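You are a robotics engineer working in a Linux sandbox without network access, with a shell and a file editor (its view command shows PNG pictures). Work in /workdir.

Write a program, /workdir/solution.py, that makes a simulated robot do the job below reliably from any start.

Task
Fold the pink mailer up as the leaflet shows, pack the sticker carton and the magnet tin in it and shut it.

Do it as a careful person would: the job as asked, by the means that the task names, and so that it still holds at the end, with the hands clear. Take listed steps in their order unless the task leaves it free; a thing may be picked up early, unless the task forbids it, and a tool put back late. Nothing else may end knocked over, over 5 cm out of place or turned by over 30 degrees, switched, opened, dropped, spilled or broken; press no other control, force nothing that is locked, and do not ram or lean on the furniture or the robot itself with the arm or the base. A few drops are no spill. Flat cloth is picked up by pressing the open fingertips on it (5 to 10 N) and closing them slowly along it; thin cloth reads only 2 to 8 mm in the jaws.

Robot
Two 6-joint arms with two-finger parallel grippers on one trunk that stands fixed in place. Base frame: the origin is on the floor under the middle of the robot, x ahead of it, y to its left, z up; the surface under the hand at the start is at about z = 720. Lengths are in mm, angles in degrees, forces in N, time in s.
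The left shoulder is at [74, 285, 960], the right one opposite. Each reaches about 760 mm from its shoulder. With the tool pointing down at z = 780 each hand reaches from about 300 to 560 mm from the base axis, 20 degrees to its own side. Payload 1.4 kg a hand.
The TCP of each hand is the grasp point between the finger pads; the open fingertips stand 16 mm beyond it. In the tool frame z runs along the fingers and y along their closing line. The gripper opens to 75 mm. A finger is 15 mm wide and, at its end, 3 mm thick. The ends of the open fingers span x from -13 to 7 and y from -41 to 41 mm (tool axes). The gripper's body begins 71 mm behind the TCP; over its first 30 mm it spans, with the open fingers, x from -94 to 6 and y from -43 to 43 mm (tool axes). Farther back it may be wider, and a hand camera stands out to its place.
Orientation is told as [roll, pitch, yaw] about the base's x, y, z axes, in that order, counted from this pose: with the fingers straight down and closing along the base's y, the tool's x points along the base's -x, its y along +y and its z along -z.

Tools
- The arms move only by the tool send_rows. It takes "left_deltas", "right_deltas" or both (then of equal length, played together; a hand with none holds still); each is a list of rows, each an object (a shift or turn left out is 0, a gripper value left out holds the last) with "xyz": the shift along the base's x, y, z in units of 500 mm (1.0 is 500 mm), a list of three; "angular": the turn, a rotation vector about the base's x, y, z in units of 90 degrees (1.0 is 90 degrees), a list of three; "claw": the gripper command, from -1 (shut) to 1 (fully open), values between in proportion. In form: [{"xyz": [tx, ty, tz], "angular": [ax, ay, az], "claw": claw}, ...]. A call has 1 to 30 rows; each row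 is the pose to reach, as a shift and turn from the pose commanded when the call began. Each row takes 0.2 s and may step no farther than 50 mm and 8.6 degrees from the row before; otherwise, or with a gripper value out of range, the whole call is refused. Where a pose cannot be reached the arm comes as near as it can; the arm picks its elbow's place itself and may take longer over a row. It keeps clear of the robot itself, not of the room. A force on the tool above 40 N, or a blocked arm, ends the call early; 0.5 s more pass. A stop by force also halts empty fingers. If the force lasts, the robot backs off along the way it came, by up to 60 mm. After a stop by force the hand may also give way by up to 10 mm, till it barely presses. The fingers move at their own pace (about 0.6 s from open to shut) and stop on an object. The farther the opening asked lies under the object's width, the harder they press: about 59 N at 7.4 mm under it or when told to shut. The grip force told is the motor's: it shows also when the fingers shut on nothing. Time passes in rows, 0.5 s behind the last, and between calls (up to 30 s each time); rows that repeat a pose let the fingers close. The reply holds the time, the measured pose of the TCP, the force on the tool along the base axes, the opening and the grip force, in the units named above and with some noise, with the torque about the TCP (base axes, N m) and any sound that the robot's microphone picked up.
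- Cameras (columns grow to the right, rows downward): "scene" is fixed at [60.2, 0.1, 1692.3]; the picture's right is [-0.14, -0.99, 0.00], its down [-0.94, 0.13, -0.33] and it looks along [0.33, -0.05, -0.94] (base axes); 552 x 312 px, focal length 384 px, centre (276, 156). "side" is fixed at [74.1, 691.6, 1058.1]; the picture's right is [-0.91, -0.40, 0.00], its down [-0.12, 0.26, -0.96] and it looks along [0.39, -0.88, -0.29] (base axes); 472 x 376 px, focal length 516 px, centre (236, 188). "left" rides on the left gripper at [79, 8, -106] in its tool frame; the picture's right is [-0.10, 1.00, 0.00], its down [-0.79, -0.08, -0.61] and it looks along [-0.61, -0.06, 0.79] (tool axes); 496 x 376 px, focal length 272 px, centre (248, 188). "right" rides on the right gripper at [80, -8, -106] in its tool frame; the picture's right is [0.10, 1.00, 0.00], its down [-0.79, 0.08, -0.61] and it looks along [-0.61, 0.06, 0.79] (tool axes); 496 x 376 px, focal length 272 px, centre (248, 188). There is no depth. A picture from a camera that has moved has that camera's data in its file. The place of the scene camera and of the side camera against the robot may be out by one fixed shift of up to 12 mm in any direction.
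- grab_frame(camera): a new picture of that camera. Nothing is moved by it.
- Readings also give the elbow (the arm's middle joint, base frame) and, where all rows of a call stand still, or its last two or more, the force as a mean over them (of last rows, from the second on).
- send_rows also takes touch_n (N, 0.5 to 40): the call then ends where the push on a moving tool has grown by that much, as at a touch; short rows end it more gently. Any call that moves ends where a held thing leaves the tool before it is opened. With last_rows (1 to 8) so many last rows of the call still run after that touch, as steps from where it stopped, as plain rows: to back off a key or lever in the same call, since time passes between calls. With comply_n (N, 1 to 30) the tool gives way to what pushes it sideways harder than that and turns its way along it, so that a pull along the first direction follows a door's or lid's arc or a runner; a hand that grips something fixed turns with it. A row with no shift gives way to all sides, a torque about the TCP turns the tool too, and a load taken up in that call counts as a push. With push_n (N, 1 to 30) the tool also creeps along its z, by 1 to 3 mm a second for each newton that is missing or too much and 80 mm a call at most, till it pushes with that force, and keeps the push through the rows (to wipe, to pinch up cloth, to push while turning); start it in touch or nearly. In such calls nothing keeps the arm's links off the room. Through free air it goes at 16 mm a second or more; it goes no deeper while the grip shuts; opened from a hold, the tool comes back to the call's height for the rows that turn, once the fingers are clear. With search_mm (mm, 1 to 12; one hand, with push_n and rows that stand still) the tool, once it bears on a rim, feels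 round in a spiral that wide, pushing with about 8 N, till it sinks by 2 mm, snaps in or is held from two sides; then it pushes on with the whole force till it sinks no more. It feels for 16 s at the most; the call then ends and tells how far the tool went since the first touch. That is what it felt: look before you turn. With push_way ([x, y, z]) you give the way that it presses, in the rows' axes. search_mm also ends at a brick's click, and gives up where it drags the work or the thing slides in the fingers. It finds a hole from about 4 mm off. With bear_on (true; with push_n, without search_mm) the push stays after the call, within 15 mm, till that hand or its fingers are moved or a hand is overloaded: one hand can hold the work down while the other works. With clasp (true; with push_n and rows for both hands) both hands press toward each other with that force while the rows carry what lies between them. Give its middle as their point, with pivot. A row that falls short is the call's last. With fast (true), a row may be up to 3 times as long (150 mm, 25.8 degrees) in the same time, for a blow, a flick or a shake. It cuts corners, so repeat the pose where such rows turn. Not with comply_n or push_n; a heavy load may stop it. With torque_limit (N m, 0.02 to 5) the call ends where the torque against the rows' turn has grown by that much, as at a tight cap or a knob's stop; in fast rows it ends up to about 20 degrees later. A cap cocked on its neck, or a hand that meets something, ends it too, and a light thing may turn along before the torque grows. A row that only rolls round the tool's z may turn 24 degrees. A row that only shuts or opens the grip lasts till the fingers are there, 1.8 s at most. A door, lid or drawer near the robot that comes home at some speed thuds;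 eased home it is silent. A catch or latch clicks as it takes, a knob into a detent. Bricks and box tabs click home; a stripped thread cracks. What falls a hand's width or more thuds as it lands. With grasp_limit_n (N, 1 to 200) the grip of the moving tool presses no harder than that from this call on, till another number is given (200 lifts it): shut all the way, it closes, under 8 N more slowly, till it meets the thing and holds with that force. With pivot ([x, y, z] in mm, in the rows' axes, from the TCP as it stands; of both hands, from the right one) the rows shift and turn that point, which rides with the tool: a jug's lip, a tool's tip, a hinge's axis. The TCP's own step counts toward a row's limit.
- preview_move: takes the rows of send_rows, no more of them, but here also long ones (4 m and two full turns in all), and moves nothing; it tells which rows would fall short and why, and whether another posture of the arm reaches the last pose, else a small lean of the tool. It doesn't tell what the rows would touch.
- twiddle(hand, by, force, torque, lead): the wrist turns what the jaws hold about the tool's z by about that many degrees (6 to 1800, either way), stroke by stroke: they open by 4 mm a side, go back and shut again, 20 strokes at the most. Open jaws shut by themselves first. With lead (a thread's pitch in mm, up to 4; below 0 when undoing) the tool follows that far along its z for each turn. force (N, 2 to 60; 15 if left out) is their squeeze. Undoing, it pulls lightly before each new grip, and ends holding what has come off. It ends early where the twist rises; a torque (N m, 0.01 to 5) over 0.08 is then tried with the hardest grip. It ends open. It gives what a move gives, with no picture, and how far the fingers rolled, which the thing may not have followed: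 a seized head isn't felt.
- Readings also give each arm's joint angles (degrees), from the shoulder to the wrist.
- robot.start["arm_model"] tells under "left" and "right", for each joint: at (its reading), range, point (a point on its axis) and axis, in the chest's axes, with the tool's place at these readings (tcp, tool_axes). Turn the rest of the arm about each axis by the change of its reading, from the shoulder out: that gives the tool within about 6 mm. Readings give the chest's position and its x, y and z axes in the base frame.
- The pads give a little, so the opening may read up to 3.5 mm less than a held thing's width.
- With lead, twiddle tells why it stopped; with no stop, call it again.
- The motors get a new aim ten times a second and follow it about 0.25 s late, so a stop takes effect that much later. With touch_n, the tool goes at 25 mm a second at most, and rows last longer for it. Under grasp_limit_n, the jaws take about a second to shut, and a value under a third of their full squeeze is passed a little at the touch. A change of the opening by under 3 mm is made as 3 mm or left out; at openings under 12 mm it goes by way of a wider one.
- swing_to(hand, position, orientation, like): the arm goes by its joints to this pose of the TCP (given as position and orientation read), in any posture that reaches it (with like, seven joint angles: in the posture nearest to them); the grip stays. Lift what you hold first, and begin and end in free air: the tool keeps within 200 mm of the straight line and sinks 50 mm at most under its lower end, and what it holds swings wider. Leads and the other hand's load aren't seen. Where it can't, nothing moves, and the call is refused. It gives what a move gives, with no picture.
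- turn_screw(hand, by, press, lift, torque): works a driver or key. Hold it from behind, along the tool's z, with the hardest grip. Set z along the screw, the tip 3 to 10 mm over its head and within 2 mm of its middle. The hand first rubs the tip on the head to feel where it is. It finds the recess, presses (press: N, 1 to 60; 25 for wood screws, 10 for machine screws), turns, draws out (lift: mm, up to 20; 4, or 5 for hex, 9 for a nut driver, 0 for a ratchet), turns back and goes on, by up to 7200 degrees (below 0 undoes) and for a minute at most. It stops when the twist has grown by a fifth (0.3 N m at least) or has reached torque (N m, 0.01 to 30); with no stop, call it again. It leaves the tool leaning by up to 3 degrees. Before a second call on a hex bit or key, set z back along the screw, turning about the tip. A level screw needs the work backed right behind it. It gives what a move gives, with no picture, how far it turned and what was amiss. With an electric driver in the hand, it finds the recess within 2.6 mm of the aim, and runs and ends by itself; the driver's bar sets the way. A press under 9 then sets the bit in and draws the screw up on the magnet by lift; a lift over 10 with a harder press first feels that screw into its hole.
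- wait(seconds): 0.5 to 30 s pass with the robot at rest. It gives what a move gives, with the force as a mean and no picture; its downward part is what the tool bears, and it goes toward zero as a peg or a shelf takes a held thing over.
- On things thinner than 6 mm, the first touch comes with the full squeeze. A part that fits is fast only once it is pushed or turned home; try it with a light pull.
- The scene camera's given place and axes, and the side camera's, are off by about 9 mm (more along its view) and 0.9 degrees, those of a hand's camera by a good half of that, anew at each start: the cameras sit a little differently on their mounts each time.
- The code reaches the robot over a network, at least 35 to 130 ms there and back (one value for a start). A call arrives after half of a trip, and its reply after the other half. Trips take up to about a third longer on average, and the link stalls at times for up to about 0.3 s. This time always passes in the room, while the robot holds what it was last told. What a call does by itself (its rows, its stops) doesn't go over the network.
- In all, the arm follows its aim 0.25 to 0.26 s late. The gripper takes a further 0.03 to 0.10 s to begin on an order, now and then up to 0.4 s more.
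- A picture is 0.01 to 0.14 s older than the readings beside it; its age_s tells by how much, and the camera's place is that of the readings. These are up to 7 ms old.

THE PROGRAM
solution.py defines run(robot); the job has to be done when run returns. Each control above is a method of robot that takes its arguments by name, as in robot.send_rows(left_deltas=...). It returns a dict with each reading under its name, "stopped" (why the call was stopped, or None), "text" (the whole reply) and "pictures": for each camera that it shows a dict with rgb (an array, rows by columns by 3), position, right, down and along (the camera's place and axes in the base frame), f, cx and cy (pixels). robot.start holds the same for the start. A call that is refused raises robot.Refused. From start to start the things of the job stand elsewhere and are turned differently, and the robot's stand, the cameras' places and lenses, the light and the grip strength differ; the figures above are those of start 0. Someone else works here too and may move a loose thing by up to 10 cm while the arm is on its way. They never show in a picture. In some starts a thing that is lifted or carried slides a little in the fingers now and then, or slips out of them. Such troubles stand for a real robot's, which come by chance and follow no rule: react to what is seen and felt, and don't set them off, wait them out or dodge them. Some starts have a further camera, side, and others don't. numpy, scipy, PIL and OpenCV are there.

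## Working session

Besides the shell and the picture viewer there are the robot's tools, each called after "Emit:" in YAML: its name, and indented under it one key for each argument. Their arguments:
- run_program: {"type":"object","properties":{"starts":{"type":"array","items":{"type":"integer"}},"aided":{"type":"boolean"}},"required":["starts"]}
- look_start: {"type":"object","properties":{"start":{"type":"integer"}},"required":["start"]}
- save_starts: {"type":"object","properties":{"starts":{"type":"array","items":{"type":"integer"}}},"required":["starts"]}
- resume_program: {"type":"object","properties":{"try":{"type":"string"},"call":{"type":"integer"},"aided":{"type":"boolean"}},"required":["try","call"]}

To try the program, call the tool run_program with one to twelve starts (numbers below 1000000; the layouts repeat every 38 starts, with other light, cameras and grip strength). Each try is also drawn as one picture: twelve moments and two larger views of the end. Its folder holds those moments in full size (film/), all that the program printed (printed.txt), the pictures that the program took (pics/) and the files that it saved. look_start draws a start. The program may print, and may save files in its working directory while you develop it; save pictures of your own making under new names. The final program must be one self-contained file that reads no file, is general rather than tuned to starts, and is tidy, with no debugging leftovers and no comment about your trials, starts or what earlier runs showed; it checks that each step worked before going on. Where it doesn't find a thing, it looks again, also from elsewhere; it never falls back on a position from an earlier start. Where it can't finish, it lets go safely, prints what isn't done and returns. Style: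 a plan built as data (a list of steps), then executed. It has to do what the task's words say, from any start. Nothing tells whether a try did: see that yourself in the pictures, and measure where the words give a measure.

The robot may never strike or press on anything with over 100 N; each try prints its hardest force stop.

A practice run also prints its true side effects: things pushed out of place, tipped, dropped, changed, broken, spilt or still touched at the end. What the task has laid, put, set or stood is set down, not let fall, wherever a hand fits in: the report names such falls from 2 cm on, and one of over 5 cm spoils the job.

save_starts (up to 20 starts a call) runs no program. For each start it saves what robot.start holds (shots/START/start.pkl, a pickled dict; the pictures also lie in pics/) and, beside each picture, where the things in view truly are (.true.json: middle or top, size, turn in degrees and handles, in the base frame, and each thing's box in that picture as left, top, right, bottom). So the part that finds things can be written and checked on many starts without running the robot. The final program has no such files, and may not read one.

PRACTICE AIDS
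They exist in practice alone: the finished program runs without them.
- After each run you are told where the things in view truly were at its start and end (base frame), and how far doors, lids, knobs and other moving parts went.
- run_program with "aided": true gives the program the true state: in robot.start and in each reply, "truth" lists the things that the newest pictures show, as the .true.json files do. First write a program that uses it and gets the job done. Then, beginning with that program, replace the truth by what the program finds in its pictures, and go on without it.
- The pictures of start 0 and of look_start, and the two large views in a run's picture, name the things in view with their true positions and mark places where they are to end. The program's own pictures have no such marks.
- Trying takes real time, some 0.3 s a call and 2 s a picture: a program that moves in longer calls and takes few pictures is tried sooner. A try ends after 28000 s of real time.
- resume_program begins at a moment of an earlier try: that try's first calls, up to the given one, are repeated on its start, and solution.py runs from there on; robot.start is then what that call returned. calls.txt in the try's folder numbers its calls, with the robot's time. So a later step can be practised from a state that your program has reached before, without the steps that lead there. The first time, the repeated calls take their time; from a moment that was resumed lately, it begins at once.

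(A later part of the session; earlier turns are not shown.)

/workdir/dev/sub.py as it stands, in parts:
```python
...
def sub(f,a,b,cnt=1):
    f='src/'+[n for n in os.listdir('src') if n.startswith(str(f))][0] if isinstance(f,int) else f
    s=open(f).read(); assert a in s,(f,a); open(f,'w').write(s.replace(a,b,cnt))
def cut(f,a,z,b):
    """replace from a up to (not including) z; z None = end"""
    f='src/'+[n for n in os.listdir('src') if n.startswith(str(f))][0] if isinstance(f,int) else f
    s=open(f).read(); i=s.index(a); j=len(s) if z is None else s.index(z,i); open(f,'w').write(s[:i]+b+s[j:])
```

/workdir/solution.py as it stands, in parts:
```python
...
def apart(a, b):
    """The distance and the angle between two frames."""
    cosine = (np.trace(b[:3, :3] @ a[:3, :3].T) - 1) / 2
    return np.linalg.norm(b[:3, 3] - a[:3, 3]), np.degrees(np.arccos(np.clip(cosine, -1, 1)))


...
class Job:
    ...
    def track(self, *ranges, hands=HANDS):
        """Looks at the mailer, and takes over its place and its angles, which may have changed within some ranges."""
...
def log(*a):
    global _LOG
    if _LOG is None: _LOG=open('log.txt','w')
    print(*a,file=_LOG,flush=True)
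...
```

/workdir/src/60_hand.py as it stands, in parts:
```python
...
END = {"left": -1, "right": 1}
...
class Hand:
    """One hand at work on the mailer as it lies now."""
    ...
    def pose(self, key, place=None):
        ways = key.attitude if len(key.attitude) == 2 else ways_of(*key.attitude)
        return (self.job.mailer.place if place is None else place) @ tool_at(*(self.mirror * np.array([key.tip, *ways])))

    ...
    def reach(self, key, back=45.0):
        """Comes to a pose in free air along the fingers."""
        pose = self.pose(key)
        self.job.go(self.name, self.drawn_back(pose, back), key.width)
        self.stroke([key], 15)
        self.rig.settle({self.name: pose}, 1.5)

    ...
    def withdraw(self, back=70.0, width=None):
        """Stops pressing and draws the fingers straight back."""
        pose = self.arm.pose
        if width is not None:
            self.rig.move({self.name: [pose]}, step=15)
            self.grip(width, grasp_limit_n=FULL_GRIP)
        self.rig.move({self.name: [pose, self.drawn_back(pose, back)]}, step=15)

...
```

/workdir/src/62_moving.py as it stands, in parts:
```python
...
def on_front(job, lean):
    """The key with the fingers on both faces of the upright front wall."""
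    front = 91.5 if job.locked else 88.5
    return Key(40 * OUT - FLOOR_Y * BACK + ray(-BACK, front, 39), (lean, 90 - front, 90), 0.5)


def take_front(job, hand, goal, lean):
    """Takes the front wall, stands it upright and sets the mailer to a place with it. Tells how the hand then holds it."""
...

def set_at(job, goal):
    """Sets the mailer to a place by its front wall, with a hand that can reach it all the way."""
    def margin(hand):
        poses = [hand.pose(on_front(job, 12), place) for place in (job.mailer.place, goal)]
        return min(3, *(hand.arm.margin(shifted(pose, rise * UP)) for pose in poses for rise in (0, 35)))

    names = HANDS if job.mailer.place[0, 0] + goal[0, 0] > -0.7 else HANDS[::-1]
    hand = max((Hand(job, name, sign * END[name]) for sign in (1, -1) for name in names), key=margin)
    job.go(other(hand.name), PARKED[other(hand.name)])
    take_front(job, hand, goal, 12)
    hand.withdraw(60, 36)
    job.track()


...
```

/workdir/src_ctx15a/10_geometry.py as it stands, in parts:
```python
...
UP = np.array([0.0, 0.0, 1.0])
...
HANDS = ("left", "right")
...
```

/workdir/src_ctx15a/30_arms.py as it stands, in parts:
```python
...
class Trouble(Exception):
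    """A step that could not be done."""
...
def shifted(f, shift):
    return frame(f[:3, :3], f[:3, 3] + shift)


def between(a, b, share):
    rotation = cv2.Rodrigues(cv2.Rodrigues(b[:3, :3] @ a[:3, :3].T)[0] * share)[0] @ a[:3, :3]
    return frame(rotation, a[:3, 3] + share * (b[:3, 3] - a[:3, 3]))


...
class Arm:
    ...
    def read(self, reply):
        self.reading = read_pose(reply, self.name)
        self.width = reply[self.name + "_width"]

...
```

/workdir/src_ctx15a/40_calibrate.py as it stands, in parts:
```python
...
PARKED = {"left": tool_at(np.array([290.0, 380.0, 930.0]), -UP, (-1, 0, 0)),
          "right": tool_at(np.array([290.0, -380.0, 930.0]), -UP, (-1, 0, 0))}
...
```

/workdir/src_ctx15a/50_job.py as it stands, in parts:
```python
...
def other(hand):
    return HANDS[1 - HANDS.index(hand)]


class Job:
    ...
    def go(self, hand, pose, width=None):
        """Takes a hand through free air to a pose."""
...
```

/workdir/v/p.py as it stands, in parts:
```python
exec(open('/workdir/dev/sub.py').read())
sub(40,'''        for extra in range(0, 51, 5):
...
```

```bash
cd /workdir; python3 - <<'E'
exec(open('dev/sub.py').read())
cut(62,'def set_at(job, goal):','    hand.withdraw(60, 36)','''def set_at(job, goal):
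    """Sets the mailer to a place by its front wall, or as far toward it as a hand can reach."""
    names = HANDS if job.mailer.place[0, 0] + goal[0, 0] > -0.7 else HANDS[::-1]
    for share, sign, name in itertools.product((1, 0.5, 0.25), (1, -1), names):
        hand, places = Hand(job, name, sign * END[name]), (job.mailer.place, between(job.mailer.place, goal, share))
        poses = [shifted(hand.pose(on_front(job, 12), place), rise * UP) for place in places for rise in (0, 35)]
        if min(map(hand.arm.margin, poses)) > 3:
            break
    else:
        raise Trouble("neither hand can reach the front wall")
    job.go(other(name), PARKED[other(name)])
    take_front(job, hand, places[1], 12)
''')
E
sed -n 1,30p src/40_calibrate.py; sed -n 78,113p src/40_calibrate.py; for i in 0 1 2 3; do python3 dev/dry.py $(seq $i 4 37) > v/dry$i.txt 2>&1 & done; wait; cat v/dry?.txt | sed 's/limbs[^;]*\(roll_inner\|bend_wing\)[^;]*;\?//g' | awk 'NF>7' | cut -c1-200
```

```text
# ---------------------------------------------------------------- calibration

BLANK_MIDDLE = np.array([0.0, 60.0, CARD])
PARKED = {"left": tool_at(np.array([290.0, 380.0, 930.0]), -UP, (-1, 0, 0)),
          "right": tool_at(np.array([290.0, -380.0, 930.0]), -UP, (-1, 0, 0))}


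def viewpoints(arm, target):
    """Poses of different lean and roll from which the hand's camera looks at a point."""
    heading = np.degrees(np.arctan2(target[1] - 300 * arm.side, target[0] - 60))
    poses = []
    for lean, sway, roll in ((10, 0, 0), (5, 20, 55), (25, 20, -10), (25, -20, 10), (5, -20, -55)):
        for stretch, extra in itertools.product((1, 3), range(0, 51, 5)):
            rotation = spin(2, heading) @ spin(1, -lean - extra) @ spin(0, sway) @ TOOL_DOWN @ spin(2, roll)
            camera = target - rotation @ unit([-0.33, 0, 0.94]) * (270 + stretch * extra)
            pose = frame(rotation, camera - rotation @ arm.mount[:3, 3])
            if arm.margin(pose) > 10 and pose[0, 3] > 240 and beam_gap(arm.balls(pose)) > 15:
                poses.append(pose)
                break
    return poses


def fit_arms(rig, views, tips, place):
    """Fits joint offsets, camera mounts and the blank's place to outline and fingertip sightings."""
    mounts = {name: arm.mount for name, arm in rig.arms.items()}
    spread = np.array([0.35, 0.35, 0.4, 2.5, 2.5, 2.5, 0.35, 0.35, 0.35, 4, 4, 4, 4, 4, 2.5])
    marks = FINGERTIP_MARK * [[1, -1, 1], [1, 1, 1]]

    def adopt(x):
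    return np.mean([np.median(picture.pinkness[mask * picture.free > 0]) for mask in (inside, around)])


def calibrate(rig, guess):
    """Looks at the flat blank from several sides with each hand, and so learns the arms and the cameras."""
    views, tips = [], {}
    for name, arm in rig.arms.items():
        sightings = []
        for pose in viewpoints(arm, apply(guess.place, BLANK_MIDDLE)):
            rig.travel(name, [pose], FULL_WIDTH)
            picture = rig.look(name)
            hide_gripper(picture, arm.pose, arm.width, 18)
            sightings.append(find_fingertips(picture, arm.pose))
            fit = sight_blank(picture, guess)
            if fit is not None:
                points = fit.marks[0][1][np.linspace(0, len(fit.marks[0][1]) - 1, 12).astype(int)]
                views.append((name, arm.reading, picture, points,
                              picture.project(apply(fit.mailer.place, points), fit.cameras[0])))
                rig.levels[name] = pink_level(fit)
        sightings = [pixels for pixels in sightings if pixels is not None]
        if sum(view[0] == name for view in views) < 3 or not sightings:
            raise Trouble(f"the {name} camera does not make out the blank")
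        tips[name] = (picture, np.median(sightings, 0))
        rig.travel(name, [PARKED[name]], FULL_WIDTH)
    picture = rig.look("scene")
    seen = find_blank(picture)
    if np.any(np.array(apart(seen.place, guess.place)) > (14, 2.5)):
        raise Trouble("the blank was moved")
    place = fit_arms(rig, views, tips, guess.place)
    picture.slack, told = (0.9, 10.0), picture.camera
    picture.camera = place @ inverse(seen.place) @ told
    fit = Fit([picture], Mailer(place), (0.1, 0.03), radii=(5, 3, 2))
    rig.scene_fix = fit.cameras[0] @ inverse(told) @ rig.scene_fix
    rig.levels["scene"] = pink_level(fit)
    return Mailer(place)
20 t=796 calls 494 x 408.0 408.0 beam e front wall:raise_front/lay_crosswise/bring/slide_blank/drag 5;     
1 t=809 calls 504 x 403.0 403.0 beam ight ears in:fold_ears/bring/set_at/take_front 5; beam ight ears in:fold_ears 8; beam ight ears in:fold_ears/fold_ear 0;     
33 t=793 calls 494 x 408.0 408.0 limbs  the leaflet:survey 49;     
30 t=807 calls 509 x 408.0 408.0 beam e front wall:raise_front/lay_crosswise/bring/slide_blank/drag 3;     
31 t=796 calls 494 x 408.0 408.0 limbs  the leaflet:survey 55;     
```

```bash
cd /workdir; sed -n '/^def on_front/,$p' src/62_moving.py; cat > dev/twostage.py <<'E'
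_set_at=set_at; _FIRST=[True]
def set_at(job,goal):
    if _FIRST[0] and apart(job.mailer.place,goal)[1]>60:
        _FIRST[0]=False; name='right' if job.mailer.place[0,0]>0 else 'left'; hand=Hand(job,name,-END[name]); log('#### forced other end')
        job.go(other(name),PARKED[other(name)]); take_front(job,hand,between(job.mailer.place,goal,0.5),12); hand.withdraw(60,36); job.track()
    else: _set_at(job,goal)
E
dev/build.sh dev 'CHEAT=False; UNTIL=7' dev/twostage.py; tail -8 solution.py | cut -c1-100
```

```text
def on_front(job, lean):
    """The key with the fingers on both faces of the upright front wall."""
    front = 91.5 if job.locked else 88.5
    return Key(40 * OUT - FLOOR_Y * BACK + ray(-BACK, front, 39), (lean, 90 - front, 90), 0.5)


def take_front(job, hand, goal, lean):
    """Takes the front wall, stands it upright and sets the mailer to a place with it. Tells how the hand then holds it."""
    mailer, key = job.mailer, on_front(job, lean)
    hand.reach(key._replace(width=42), 55)
    hand.grip(0.5)
    job.rig.move({hand.name: [shifted(hand.pose(key, between(mailer.place, goal, share)), UP)
                              for share in np.linspace(0, 1, 9)[1:]]}, step=15, swing=6)
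    job.mailer = mailer.but({"front": 88.0}, goal)
    job.rig.settle({hand.name: hand.pose(key)}, 1.5)
    return key


@contextlib.contextmanager
def held_for(job, side, goal):
    """One hand sets the mailer to a place and holds it down by its front wall for the other hand, which is given."""
    worker, holder = Hand(job, side), Hand(job, other(side))
    job.go(side, PARKED[side])
    holder.stroke([take_front(job, holder, goal, 46)._replace(force=-15 * UP)], 6)
    worker.look(LID_RANGES)
    yield worker
    job.go(side, PARKED[side])
    holder.withdraw(60, 30)


def set_at(job, goal):
    """Sets the mailer to a place by its front wall, or as far toward it as a hand can reach."""
    names = HANDS if job.mailer.place[0, 0] + goal[0, 0] > -0.7 else HANDS[::-1]
    for share, sign, name in itertools.product((1, 0.5, 0.25), (1, -1), names):
        hand, places = Hand(job, name, sign * END[name]), (job.mailer.place, between(job.mailer.place, goal, share))
        poses = [shifted(hand.pose(on_front(job, 12), place), rise * UP) for place in places for rise in (0, 35)]
        if min(map(hand.arm.margin, poses)) > 3:
            break
    else:
        raise Trouble("neither hand can reach the front wall")
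    job.go(other(name), PARKED[other(name)])
    take_front(job, hand, places[1], 12)
    hand.withdraw(60, 36)
    job.track()


def bring(job, goal, within=(15, 5)):
    """Brings the mailer to a place: by its front wall once that stands."""
    if job.mailer.angles["front"] < 60:
        return slide_blank(job, goal)
    for _ in range(3):
        if stands_at(job, goal, within):
            return
        set_at(job, goal)
    if not stands_at(job, goal, 2 * np.array(within)):
        raise Trouble("the mailer does not follow the hand")
    _print('end',number,state(job),'real %.0fs'%(time.time()-t0))
CHEAT=False; UNTIL=7
_set_at=set_at; _FIRST=[True]
def set_at(job,goal):
    if _FIRST[0] and apart(job.mailer.place,goal)[1]>60:
        _FIRST[0]=False; name='right' if job.mailer.place[0,0]>0 else 'left'; hand=Hand(job,name,-EN
        job.go(other(name),PARKED[other(name)]); take_front(job,hand,between(job.mailer.place,goal,0
    else: _set_at(job,goal)
```

Emit:
run_program:
  starts: [259,297,277,278,271]
  aided: true

```text
start 259: the program ran to its end; ended at 450 s after 327 calls; force stops 0; side effects: none; picture: runs/084_start259/film.png
truly, at the start (base frame, mm): pink mailer middle [292.0, -237.0, 721.0], turned -68.0 degrees; sticker carton middle [407.0, 162.0, 728.0], turned 159.0 degrees; pink mailer inside top [296.0, -236.0, 723.0], turned -68.0 degrees; magnet tin middle [434.0, -470.0, 728.0], turned 88.0 degrees; pink mailer right inner wall middle [363.0, -411.0, 721.0], turned to 0.0 degrees (shut 90.0, open 0.0); pink mailer right wall top middle [351.0, -382.0, 721.0], turned to 0.0 degrees (shut 90.0, open 0.0); pink mailer right front ear middle [257.0, -375.0, 721.0], turned to -0.0 degrees (shut 90.0, open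 0.0); pink mailer right outer wall middle [338.0, -351.0, 721.0], turned to -0.0 degrees (shut 90.0, open 0.0); pink mailer right back ear middle [414.0, -312.0, 721.0], turned to 0.0 degrees (shut 90.0, open 0.0); pink mailer front wall middle [213.0, -269.0, 721.0], turned to 0.0 degrees (shut 90.0, open 0.0); pink mailer back wall middle [372.0, -205.0, 721.0], turned to -0.0 degrees (shut 90.0, open 0.0); pink mailer right lid wing middle [490.0, -269.0, 721.0], turned to 0.0 degrees (shut 90.0, open 0.0); pink mailer lid middle [450.0, -173.0, 721.0], turned to -0.0 degrees (shut 90.0, open 0.0); pink mailer left front ear middle [170.0, -163.0, 721.0], turned to -0.0 degrees (shut 90.0, open 0.0); pink mailer left outer wall middle [246.0, -123.0, 721.0], turned to -0.0 degrees (shut 90.0, open 0.0); pink mailer left back ear middle [327.0, -99.0, 721.0], turned to 0.0 degrees (shut 90.0, open 0.0)
truly, at the end (base frame, mm): pink mailer middle [409.0, 10.0, 721.0], turned -88.0 degrees; sticker carton middle [438.0, 380.0, 728.0], turned -178.0 degrees; pink mailer inside top [413.0, 10.0, 723.0], turned -88.0 degrees; magnet tin middle [434.0, -470.0, 728.0], turned 88.0 degrees; pink mailer right front ear middle [377.0, -82.0, 752.0], turned to 87.3 degrees (shut 90.0, open 0.0); pink mailer left front ear middle [371.0, 99.0, 752.0], turned to 88.1 degrees (shut 90.0, open 0.0); pink mailer right back ear middle [450.0, -81.0, 755.0], turned to 84.2 degrees (shut 90.0, open 0.0); pink mailer right lid wing middle [525.0, -90.0, 814.0], turned to 0.1 degrees (shut 90.0, open 0.0); pink mailer left back ear middle [444.0, 103.0, 755.0], turned to 85.4 degrees (shut 90.0, open 0.0); pink mailer left lid wing middle [519.0, 117.0, 814.0], turned to 0.1 degrees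 (shut 90.0, open 0.0); pink mailer right outer wall middle [413.0, -113.0, 722.0], turned to 0.0 degrees (shut 90.0, open 0.0); pink mailer front wall middle [349.0, 8.0, 751.0], turned to 84.7 degrees (shut 90.0, open 0.0); pink mailer right wall top middle [414.0, -146.0, 722.0], turned to 0.0 degrees (shut 90.0, open 0.0); pink mailer right inner wall middle [415.0, -178.0, 722.0], turned to -0.0 degrees (shut 90.0, open 0.0); pink mailer left outer wall middle [405.0, 133.0, 722.0], turned to 0.2 degrees (shut 90.0, open 0.0); pink mailer left wall top middle [404.0, 165.0, 722.0], turned to -0.0 degrees (shut 90.0, open 0.0)
truly, parts that move: pink mailer right inner wall turns from 90 (shut) to 0 (open) degrees: 0 at the start, 0 to 0 on the way, -0 at the end; pink mailer right wall top turns from 90 (shut) to 0 (open) degrees: 0 at the start, 0 to 0.1 on the way, 0 at the end; pink mailer right front ear turns from 90 (shut) to 0 (open) degrees: -0 at the start, -78.9 to 170.9 on the way, 87.3 at the end; pink mailer right outer wall turns from 90 (shut) to 0 (open) degrees: -0 at the start, -0 to 0.5 on the way, 0 at the end; pink mailer right back ear turns from 90 (shut) to 0 (open) degrees: 0 at the start, -78.9 to 163.6 on the way, 84.2 at the end; pink mailer front wall turns from 90 (shut) to 0 (open) degrees: 0 at the start, 0 to 161.7 on the way, 84.7 at the end; pink mailer back wall turns from 90 (shut) to 0 (open) degrees: -0 at the start, -0 to 161.5 on the way, 76.9 at the end; pink mailer right lid wing turns from 90 (shut) to 0 (open) degrees: 0 at the start, 0 to 0.1 on the way, 0.1 at the end
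end 6 (413,2,-89) err(4,-8,-1) front=84 back=77 lid=-38 tuck=14 lfe=87 lbe=85 rfe=86 rbe=84 real 503s

start 297: the program ran to its end; ended at 440 s after 318 calls; force stops 0; side effects: none; picture: runs/084_start297/film.png
truly, at the start (base frame, mm): pink mailer middle [292.0, -237.0, 721.0], turned -68.0 degrees; sticker carton middle [407.0, 162.0, 728.0], turned 159.0 degrees; pink mailer inside top [296.0, -236.0, 723.0], turned -68.0 degrees; magnet tin middle [434.0, -470.0, 728.0], turned 88.0 degrees; pink mailer left inner wall middle [221.0, -63.0, 721.0], turned to 0.0 degrees (shut 90.0, open 0.0); pink mailer left wall top middle [233.0, -93.0, 721.0], turned to 0.0 degrees (shut 90.0, open 0.0); pink mailer left back ear middle [327.0, -99.0, 721.0], turned to 0.0 degrees (shut 90.0, open 0.0); pink mailer left outer wall middle [246.0, -123.0, 721.0], turned to -0.0 degrees (shut 90.0, open 0.0); pink mailer left lid wing middle [412.0, -77.0, 721.0], turned to 0.0 degrees (shut 90.0, open 0.0); pink mailer left front ear middle [170.0, -163.0, 721.0], turned to -0.0 degrees (shut 90.0, open 0.0); pink mailer back wall middle [372.0, -205.0, 721.0], turned to -0.0 degrees (shut 90.0, open 0.0); pink mailer right inner wall middle [363.0, -411.0, 721.0], turned to 0.0 degrees (shut 90.0, open 0.0); pink mailer right wall top middle [351.0, -382.0, 721.0], turned to 0.0 degrees (shut 90.0, open 0.0); pink mailer right front ear middle [257.0, -375.0, 721.0], turned to -0.0 degrees (shut 90.0, open 0.0); pink mailer lid middle [450.0, -173.0, 721.0], turned to -0.0 degrees (shut 90.0, open 0.0); pink mailer right outer wall middle [338.0, -351.0, 721.0], turned to -0.0 degrees (shut 90.0, open 0.0)
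truly, at the end (base frame, mm): pink mailer middle [409.0, 5.0, 721.0], turned -89.0 degrees; sticker carton middle [441.0, 386.0, 728.0], turned -179.0 degrees; pink mailer inside top [413.0, 5.0, 723.0], turned -89.0 degrees; magnet tin middle [434.0, -470.0, 728.0], turned 88.0 degrees; pink mailer right front ear middle [375.0, -87.0, 752.0], turned to 87.6 degrees (shut 90.0, open 0.0); pink mailer left front ear middle [372.0, 96.0, 752.0], turned to 85.7 degrees (shut 90.0, open 0.0); pink mailer right back ear middle [453.0, -86.0, 757.0], turned to 85.6 degrees (shut 90.0, open 0.0); pink mailer right outer wall middle [411.0, -118.0, 722.0], turned to 0.3 degrees (shut 90.0, open 0.0); pink mailer left back ear middle [450.0, 98.0, 757.0], turned to 83.3 degrees (shut 90.0, open 0.0); pink mailer right lid wing middle [534.0, -97.0, 807.0], turned to 0.1 degrees (shut 90.0, open 0.0); pink mailer right wall top middle [411.0, -151.0, 722.0], turned to 0.1 degrees (shut 90.0, open 0.0); pink mailer front wall middle [349.0, 4.0, 751.0], turned to 83.9 degrees (shut 90.0, open 0.0); pink mailer right inner wall middle [412.0, -183.0, 722.0], turned to -0.0 degrees (shut 90.0, open 0.0); pink mailer left lid wing middle [531.0, 110.0, 807.0], turned to 0.1 degrees (shut 90.0, open 0.0); pink mailer left outer wall middle [407.0, 128.0, 722.0], turned to 0.0 degrees (shut 90.0, open 0.0); pink mailer left wall top middle [406.0, 161.0, 722.0], turned to -0.0 degrees (shut 90.0, open 0.0)
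truly, parts that move: pink mailer left inner wall turns from 90 (shut) to 0 (open) degrees: 0 at the start, 0 to 0 on the way, -0 at the end; pink mailer left wall top turns from 90 (shut) to 0 (open) degrees: 0 at the start, 0 to 0 on the way, -0 at the end; pink mailer left back ear turns from 90 (shut) to 0 (open) degrees: 0 at the start, -76.6 to 160.5 on the way, 83.3 at the end; pink mailer left outer wall turns from 90 (shut) to 0 (open) degrees: -0 at the start, -0 to 0.1 on the way, 0 at the end; pink mailer left lid wing turns from 90 (shut) to 0 (open) degrees: 0 at the start, -0.1 to 0.1 on the way, 0.1 at the end; pink mailer left front ear turns from 90 (shut) to 0 (open) degrees: -0 at the start, -78.9 to 168 on the way, 85.7 at the end; pink mailer back wall turns from 90 (shut) to 0 (open) degrees: -0 at the start, -0 to 160.7 on the way, 69.1 at the end; pink mailer right inner wall turns from 90 (shut) to 0 (open) degrees: 0 at the start, 0 to 0 on the way, -0 at the end
end 6 (411,2,-90) err(2,-3,-1) front=83 back=69 lid=-35 tuck=10 lfe=85 lbe=83 rfe=87 rbe=85 real 486s

start 277: the program ran to its end; ended at 436 s after 310 calls; force stops 0; side effects: none; picture: runs/084_start277/film.png
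truly, at the start (base frame, mm): pink mailer middle [332.0, 65.0, 721.0], turned 176.0 degrees; sticker carton middle [350.0, 332.0, 728.0], turned -59.0 degrees; pink mailer inside top [332.0, 61.0, 723.0], turned 176.0 degrees; magnet tin middle [339.0, -304.0, 728.0], turned 148.0 degrees; pink mailer lid middle [320.0, -105.0, 721.0], turned to -0.0 degrees (shut 90.0, open 0.0); pink mailer left lid wing middle [424.0, -113.0, 721.0], turned to 0.0 degrees (shut 90.0, open 0.0); pink mailer tuck flap middle [315.0, -185.0, 721.0], turned to 0.0 degrees (shut 90.0, open 0.0); pink mailer back wall middle [326.0, -21.0, 721.0], turned to -0.0 degrees (shut 90.0, open 0.0); pink mailer left back ear middle [441.0, -27.0, 721.0], turned to 0.0 degrees (shut 90.0, open 0.0); pink mailer right lid wing middle [217.0, -98.0, 721.0], turned to 0.0 degrees (shut 90.0, open 0.0); pink mailer right back ear middle [212.0, -11.0, 721.0], turned to 0.0 degrees (shut 90.0, open 0.0); pink mailer left outer wall middle [455.0, 57.0, 721.0], turned to -0.0 degrees (shut 90.0, open 0.0); pink mailer left wall top middle [488.0, 54.0, 721.0], turned to 0.0 degrees (shut 90.0, open 0.0); pink mailer left inner wall middle [520.0, 52.0, 721.0], turned to 0.0 degrees (shut 90.0, open 0.0); pink mailer right outer wall middle [210.0, 74.0, 721.0], turned to -0.0 degrees (shut 90.0, open 0.0); pink mailer right wall top middle [177.0, 76.0, 721.0], turned to -0.0 degrees (shut 90.0, open 0.0)
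truly, at the end (base frame, mm): pink mailer middle [373.0, -1.0, 721.0], turned -90.0 degrees; sticker carton middle [388.0, 383.0, 728.0], turned 0.0 degrees; pink mailer inside top [377.0, -1.0, 723.0], turned -90.0 degrees; magnet tin middle [389.0, -386.0, 728.0], turned 147.0 degrees; pink mailer left front ear middle [339.0, 91.0, 752.0], turned to 86.2 degrees (shut 90.0, open 0.0); pink mailer left back ear middle [414.0, 92.0, 756.0], turned to 83.0 degrees (shut 90.0, open 0.0); pink mailer right front ear middle [339.0, -92.0, 752.0], turned to 87.0 degrees (shut 90.0, open 0.0); pink mailer left lid wing middle [492.0, 103.0, 811.0], turned to 0.0 degrees (shut 90.0, open 0.0); pink mailer left outer wall middle [373.0, 122.0, 722.0], turned to 0.3 degrees (shut 90.0, open 0.0); pink mailer left wall top middle [373.0, 155.0, 722.0], turned to -0.0 degrees (shut 90.0, open 0.0); pink mailer right back ear middle [414.0, -93.0, 756.0], turned to 85.4 degrees (shut 90.0, open 0.0); pink mailer front wall middle [314.0, -1.0, 751.0], turned to 84.8 degrees (shut 90.0, open 0.0); pink mailer left inner wall middle [373.0, 187.0, 722.0], turned to -0.0 degrees (shut 90.0, open 0.0); pink mailer right lid wing middle [492.0, -105.0, 811.0], turned to 0.1 degrees (shut 90.0, open 0.0); pink mailer right outer wall middle [373.0, -124.0, 722.0], turned to 0.1 degrees (shut 90.0, open 0.0); pink mailer right wall top middle [373.0, -157.0, 722.0], turned to 0.0 degrees (shut 90.0, open 0.0)
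truly, parts that move: pink mailer lid turns from 90 (shut) to 0 (open) degrees: -0 at the start, -73.4 to 15.3 on the way, -37.3 at the end; pink mailer left lid wing turns from 90 (shut) to 0 (open) degrees: 0 at the start, 0 to 0 on the way, 0 at the end; pink mailer tuck flap turns from 90 (shut) to 0 (open) degrees: 0 at the start, 0 to 36.5 on the way, 11 at the end; pink mailer back wall turns from 90 (shut) to 0 (open) degrees: -0 at the start, -0 to 161.3 on the way, 73.6 at the end; pink mailer left back ear turns from 90 (shut) to 0 (open) degrees: 0 at the start, -78.7 to 159.2 on the way, 83 at the end; pink mailer right lid wing turns from 90 (shut) to 0 (open) degrees: 0 at the start, 0 to 0.1 on the way, 0.1 at the end; pink mailer right back ear turns from 90 (shut) to 0 (open) degrees: 0 at the start, -78.7 to 165.7 on the way, 85.4 at the end; pink mailer left outer wall turns from 90 (shut) to 0 (open) degrees: -0 at the start, -0 to 0.8 on the way, 0.3 at the end
end 6 (375,1,-90) err(2,2,-0) front=84 back=74 lid=-37 tuck=12 lfe=85 lbe=82 rfe=86 rbe=85 real 472s

start 278: the program ran to its end; ended at 442 s after 315 calls; force stops 0; side effects: none; picture: runs/084_start278/film.png
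truly, at the start (base frame, mm): pink mailer middle [402.0, -155.0, 721.0], turned -159.0 degrees; sticker carton middle [423.0, 110.0, 728.0], turned 94.0 degrees; pink mailer inside top [404.0, -159.0, 723.0], turned -159.0 degrees; magnet tin middle [431.0, -500.0, 728.0], turned 9.0 degrees; pink mailer right lid wing middle [366.0, -352.0, 721.0], turned to 0.0 degrees (shut 90.0, open 0.0); pink mailer right back ear middle [325.0, -275.0, 721.0], turned to 0.0 degrees (shut 90.0, open 0.0); pink mailer right inner wall middle [226.0, -222.0, 721.0], turned to -0.0 degrees (shut 90.0, open 0.0); pink mailer right wall top middle [256.0, -210.0, 721.0], turned to -0.0 degrees (shut 90.0, open 0.0); pink mailer tuck flap middle [491.0, -390.0, 721.0], turned to 0.0 degrees (shut 90.0, open 0.0); pink mailer right outer wall middle [287.0, -199.0, 721.0], turned to -0.0 degrees (shut 90.0, open 0.0); pink mailer lid middle [463.0, -314.0, 721.0], turned to -0.0 degrees (shut 90.0, open 0.0)
truly, at the end (base frame, mm): pink mailer middle [413.0, 1.0, 721.0], turned -90.0 degrees; sticker carton middle [438.0, 386.0, 728.0], turned -180.0 degrees; pink mailer inside top [417.0, 1.0, 723.0], turned -90.0 degrees; magnet tin middle [431.0, -500.0, 728.0], turned 9.0 degrees; pink mailer right front ear middle [378.0, -90.0, 752.0], turned to 87.2 degrees (shut 90.0, open 0.0); pink mailer left front ear middle [379.0, 94.0, 752.0], turned to 84.3 degrees (shut 90.0, open 0.0); pink mailer right back ear middle [453.0, -91.0, 756.0], turned to 86.4 degrees (shut 90.0, open 0.0); pink mailer left back ear middle [455.0, 93.0, 756.0], turned to 85.6 degrees (shut 90.0, open 0.0); pink mailer right lid wing middle [531.0, -103.0, 811.0], turned to 0.1 degrees (shut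 90.0, open 0.0); pink mailer left lid wing middle [533.0, 104.0, 811.0], turned to 0.0 degrees (shut 90.0, open 0.0); pink mailer right outer wall middle [412.0, -122.0, 722.0], turned to 0.0 degrees (shut 90.0, open 0.0); pink mailer front wall middle [354.0, 2.0, 751.0], turned to 83.6 degrees (shut 90.0, open 0.0); pink mailer right wall top middle [412.0, -155.0, 722.0], turned to -0.0 degrees (shut 90.0, open 0.0); pink mailer left outer wall middle [414.0, 124.0, 722.0], turned to 0.1 degrees (shut 90.0, open 0.0); pink mailer left wall top middle [414.0, 157.0, 722.0], turned to -0.0 degrees (shut 90.0, open 0.0); pink mailer right inner wall middle [412.0, -187.0, 722.0], turned to -0.0 degrees (shut 90.0, open 0.0)
truly, parts that move: pink mailer right lid wing turns from 90 (shut) to 0 (open) degrees: 0 at the start, 0 to 0.1 on the way, 0.1 at the end; pink mailer right back ear turns from 90 (shut) to 0 (open) degrees: 0 at the start, -78.8 to 166.7 on the way, 86.4 at the end; pink mailer right inner wall turns from 90 (shut) to 0 (open) degrees: -0 at the start, -0 to -0 on the way, -0 at the end; pink mailer right wall top turns from 90 (shut) to 0 (open) degrees: -0 at the start, -0 to -0 on the way, -0 at the end; pink mailer tuck flap turns from 90 (shut) to 0 (open) degrees: 0 at the start, 0 to 37.9 on the way, 11.3 at the end; pink mailer right outer wall turns from 90 (shut) to 0 (open) degrees: -0 at the start, -0 to 0.1 on the way, 0 at the end; pink mailer lid turns from 90 (shut) to 0 (open) degrees: -0 at the start, -72.7 to 15.3 on the way, -38.2 at the end; pink mailer back wall turns from 90 (shut) to 0 (open) degrees: -0 at the start, -0 to 161.3 on the way, 73.7 at the end
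end 6 (413,-2,-91) err(-0,-3,-1) front=83 back=73 lid=-37 tuck=11 lfe=84 lbe=85 rfe=87 rbe=86 real 483s

start 271: the program ran to its end; ended at 458 s after 325 calls; force stops 0; side effects: none; picture: runs/084_start271/film.png
truly, at the start (base frame, mm): pink mailer middle [362.0, -28.0, 721.0], turned -56.0 degrees; sticker carton middle [366.0, 275.0, 728.0], turned 169.0 degrees; pink mailer inside top [365.0, -26.0, 723.0], turned -56.0 degrees; magnet tin middle [394.0, -364.0, 728.0], turned -164.0 degrees; pink mailer left wall top middle [276.0, 101.0, 721.0], turned to 0.0 degrees (shut 90.0, open 0.0); pink mailer left outer wall middle [294.0, 74.0, 721.0], turned to -0.0 degrees (shut 90.0, open 0.0); pink mailer left inner wall middle [258.0, 128.0, 721.0], turned to 0.0 degrees (shut 90.0, open 0.0); pink mailer left back ear middle [369.0, 114.0, 721.0], turned to 0.0 degrees (shut 90.0, open 0.0); pink mailer left front ear middle [228.0, 20.0, 721.0], turned to -0.0 degrees (shut 90.0, open 0.0); pink mailer left lid wing middle [447.0, 153.0, 721.0], turned to 0.0 degrees (shut 90.0, open 0.0); pink mailer back wall middle [434.0, 19.0, 721.0], turned to -0.0 degrees (shut 90.0, open 0.0); pink mailer front wall middle [291.0, -76.0, 721.0], turned to 0.0 degrees (shut 90.0, open 0.0); pink mailer lid middle [504.0, 66.0, 721.0], turned to -0.0 degrees (shut 90.0, open 0.0); pink mailer tuck flap middle [571.0, 111.0, 721.0], turned to 0.0 degrees (shut 90.0, open 0.0); pink mailer right back ear middle [496.0, -77.0, 721.0], turned to 0.0 degrees (shut 90.0, open 0.0); pink mailer right outer wall middle [430.0, -131.0, 721.0], turned to -0.0 degrees (shut 90.0, open 0.0)
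truly, at the end (base frame, mm): pink mailer middle [410.0, -1.0, 721.0], turned -89.0 degrees; sticker carton middle [436.0, 382.0, 728.0], turned -179.0 degrees; pink mailer inside top [414.0, -1.0, 723.0], turned -89.0 degrees; magnet tin middle [394.0, -364.0, 728.0], turned -164.0 degrees; pink mailer right front ear middle [376.0, -92.0, 752.0], turned to 88.9 degrees (shut 90.0, open 0.0); pink mailer left front ear middle [374.0, 90.0, 752.0], turned to 86.2 degrees (shut 90.0, open 0.0); pink mailer right back ear middle [450.0, -93.0, 755.0], turned to 84.4 degrees (shut 90.0, open 0.0); pink mailer left back ear middle [448.0, 91.0, 755.0], turned to 84.2 degrees (shut 90.0, open 0.0); pink mailer left lid wing middle [525.0, 103.0, 812.0], turned to 0.1 degrees (shut 90.0, open 0.0); pink mailer right lid wing middle [527.0, -104.0, 812.0], turned to 0.1 degrees (shut 90.0, open 0.0); pink mailer right outer wall middle [411.0, -124.0, 722.0], turned to 0.6 degrees (shut 90.0, open 0.0); pink mailer left outer wall middle [409.0, 122.0, 722.0], turned to 0.1 degrees (shut 90.0, open 0.0); pink mailer left wall top middle [408.0, 154.0, 722.0], turned to -0.1 degrees (shut 90.0, open 0.0); pink mailer front wall middle [350.0, -2.0, 751.0], turned to 84.4 degrees (shut 90.0, open 0.0); pink mailer right wall top middle [411.0, -157.0, 722.0], turned to -0.0 degrees (shut 90.0, open 0.0); pink mailer left inner wall middle [408.0, 187.0, 722.0], turned to -0.0 degrees (shut 90.0, open 0.0)
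truly, parts that move: pink mailer left wall top turns from 90 (shut) to 0 (open) degrees: 0 at the start, -0.1 to 0 on the way, -0.1 at the end; pink mailer left outer wall turns from 90 (shut) to 0 (open) degrees: -0 at the start, -0 to 0.1 on the way, 0.1 at the end; pink mailer left inner wall turns from 90 (shut) to 0 (open) degrees: 0 at the start, 0 to 0 on the way, -0 at the end; pink mailer left back ear turns from 90 (shut) to 0 (open) degrees: 0 at the start, -78.9 to 159 on the way, 84.2 at the end; pink mailer left front ear turns from 90 (shut) to 0 (open) degrees: -0 at the start, -77.3 to 168.7 on the way, 86.2 at the end; pink mailer left lid wing turns from 90 (shut) to 0 (open) degrees: 0 at the start, -0.1 to 0.1 on the way, 0.1 at the end; pink mailer back wall turns from 90 (shut) to 0 (open) degrees: -0 at the start, -0 to 161.8 on the way, 76 at the end; pink mailer front wall turns from 90 (shut) to 0 (open) degrees: 0 at the start, 0 to 160.9 on the way, 84.4 at the end
end 6 (411,2,-90) err(1,3,-1) front=84 back=76 lid=-40 tuck=12 lfe=85 lbe=84 rfe=88 rbe=84 real 496s
```

```bash
cd /workdir && ls && ls src dev && grep -c "leant\|stopped" runs/084*/log.txt; cat dev/build.sh
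```

```text
dev
final_079.py
pics
runs
shots
solution.py
src
src_ctx10a
src_ctx11a
src_ctx12a
src_ctx13a
src_ctx14a
src_ctx15a
src_ctx8a
src_ctx9a
src_old
start0
v
dev:
armgap.py
b.sh
build.sh
dry.py
harness.py
lg.sh
looks.py
mont.py
off.py
old
peels.py
probe.py
seats.py
setat.py
sides.py
sides2.py
sub.py
trk1.py
trk2.py
trk3.py
twostage.py
util.py

src:
10_geometry.py
20_vision.py
25_things.py
30_arms.py
40_calibrate.py
50_job.py
60_hand.py
62_moving.py
64_box.py
66_lid.py
70_packing.py
80_plan.py
runs/084_start259/log.txt:0
runs/084_start271/log.txt:0
runs/084_start277/log.txt:0
runs/084_start278/log.txt:0
runs/084_start297/log.txt:0
#!/bin/bash
# build.sh : final build ; build.sh dev 'python lines' [file]: dev build
cd /workdir
if [ -n "$1" ]; then (cat src/*.py dev/harness.py; echo "$2"; [ -n "$3" ] && cat $3) > solution.py; else cat src/*.py > solution.py; fi
python3 -c "import ast;ast.parse(open('solution.py').read())"
```

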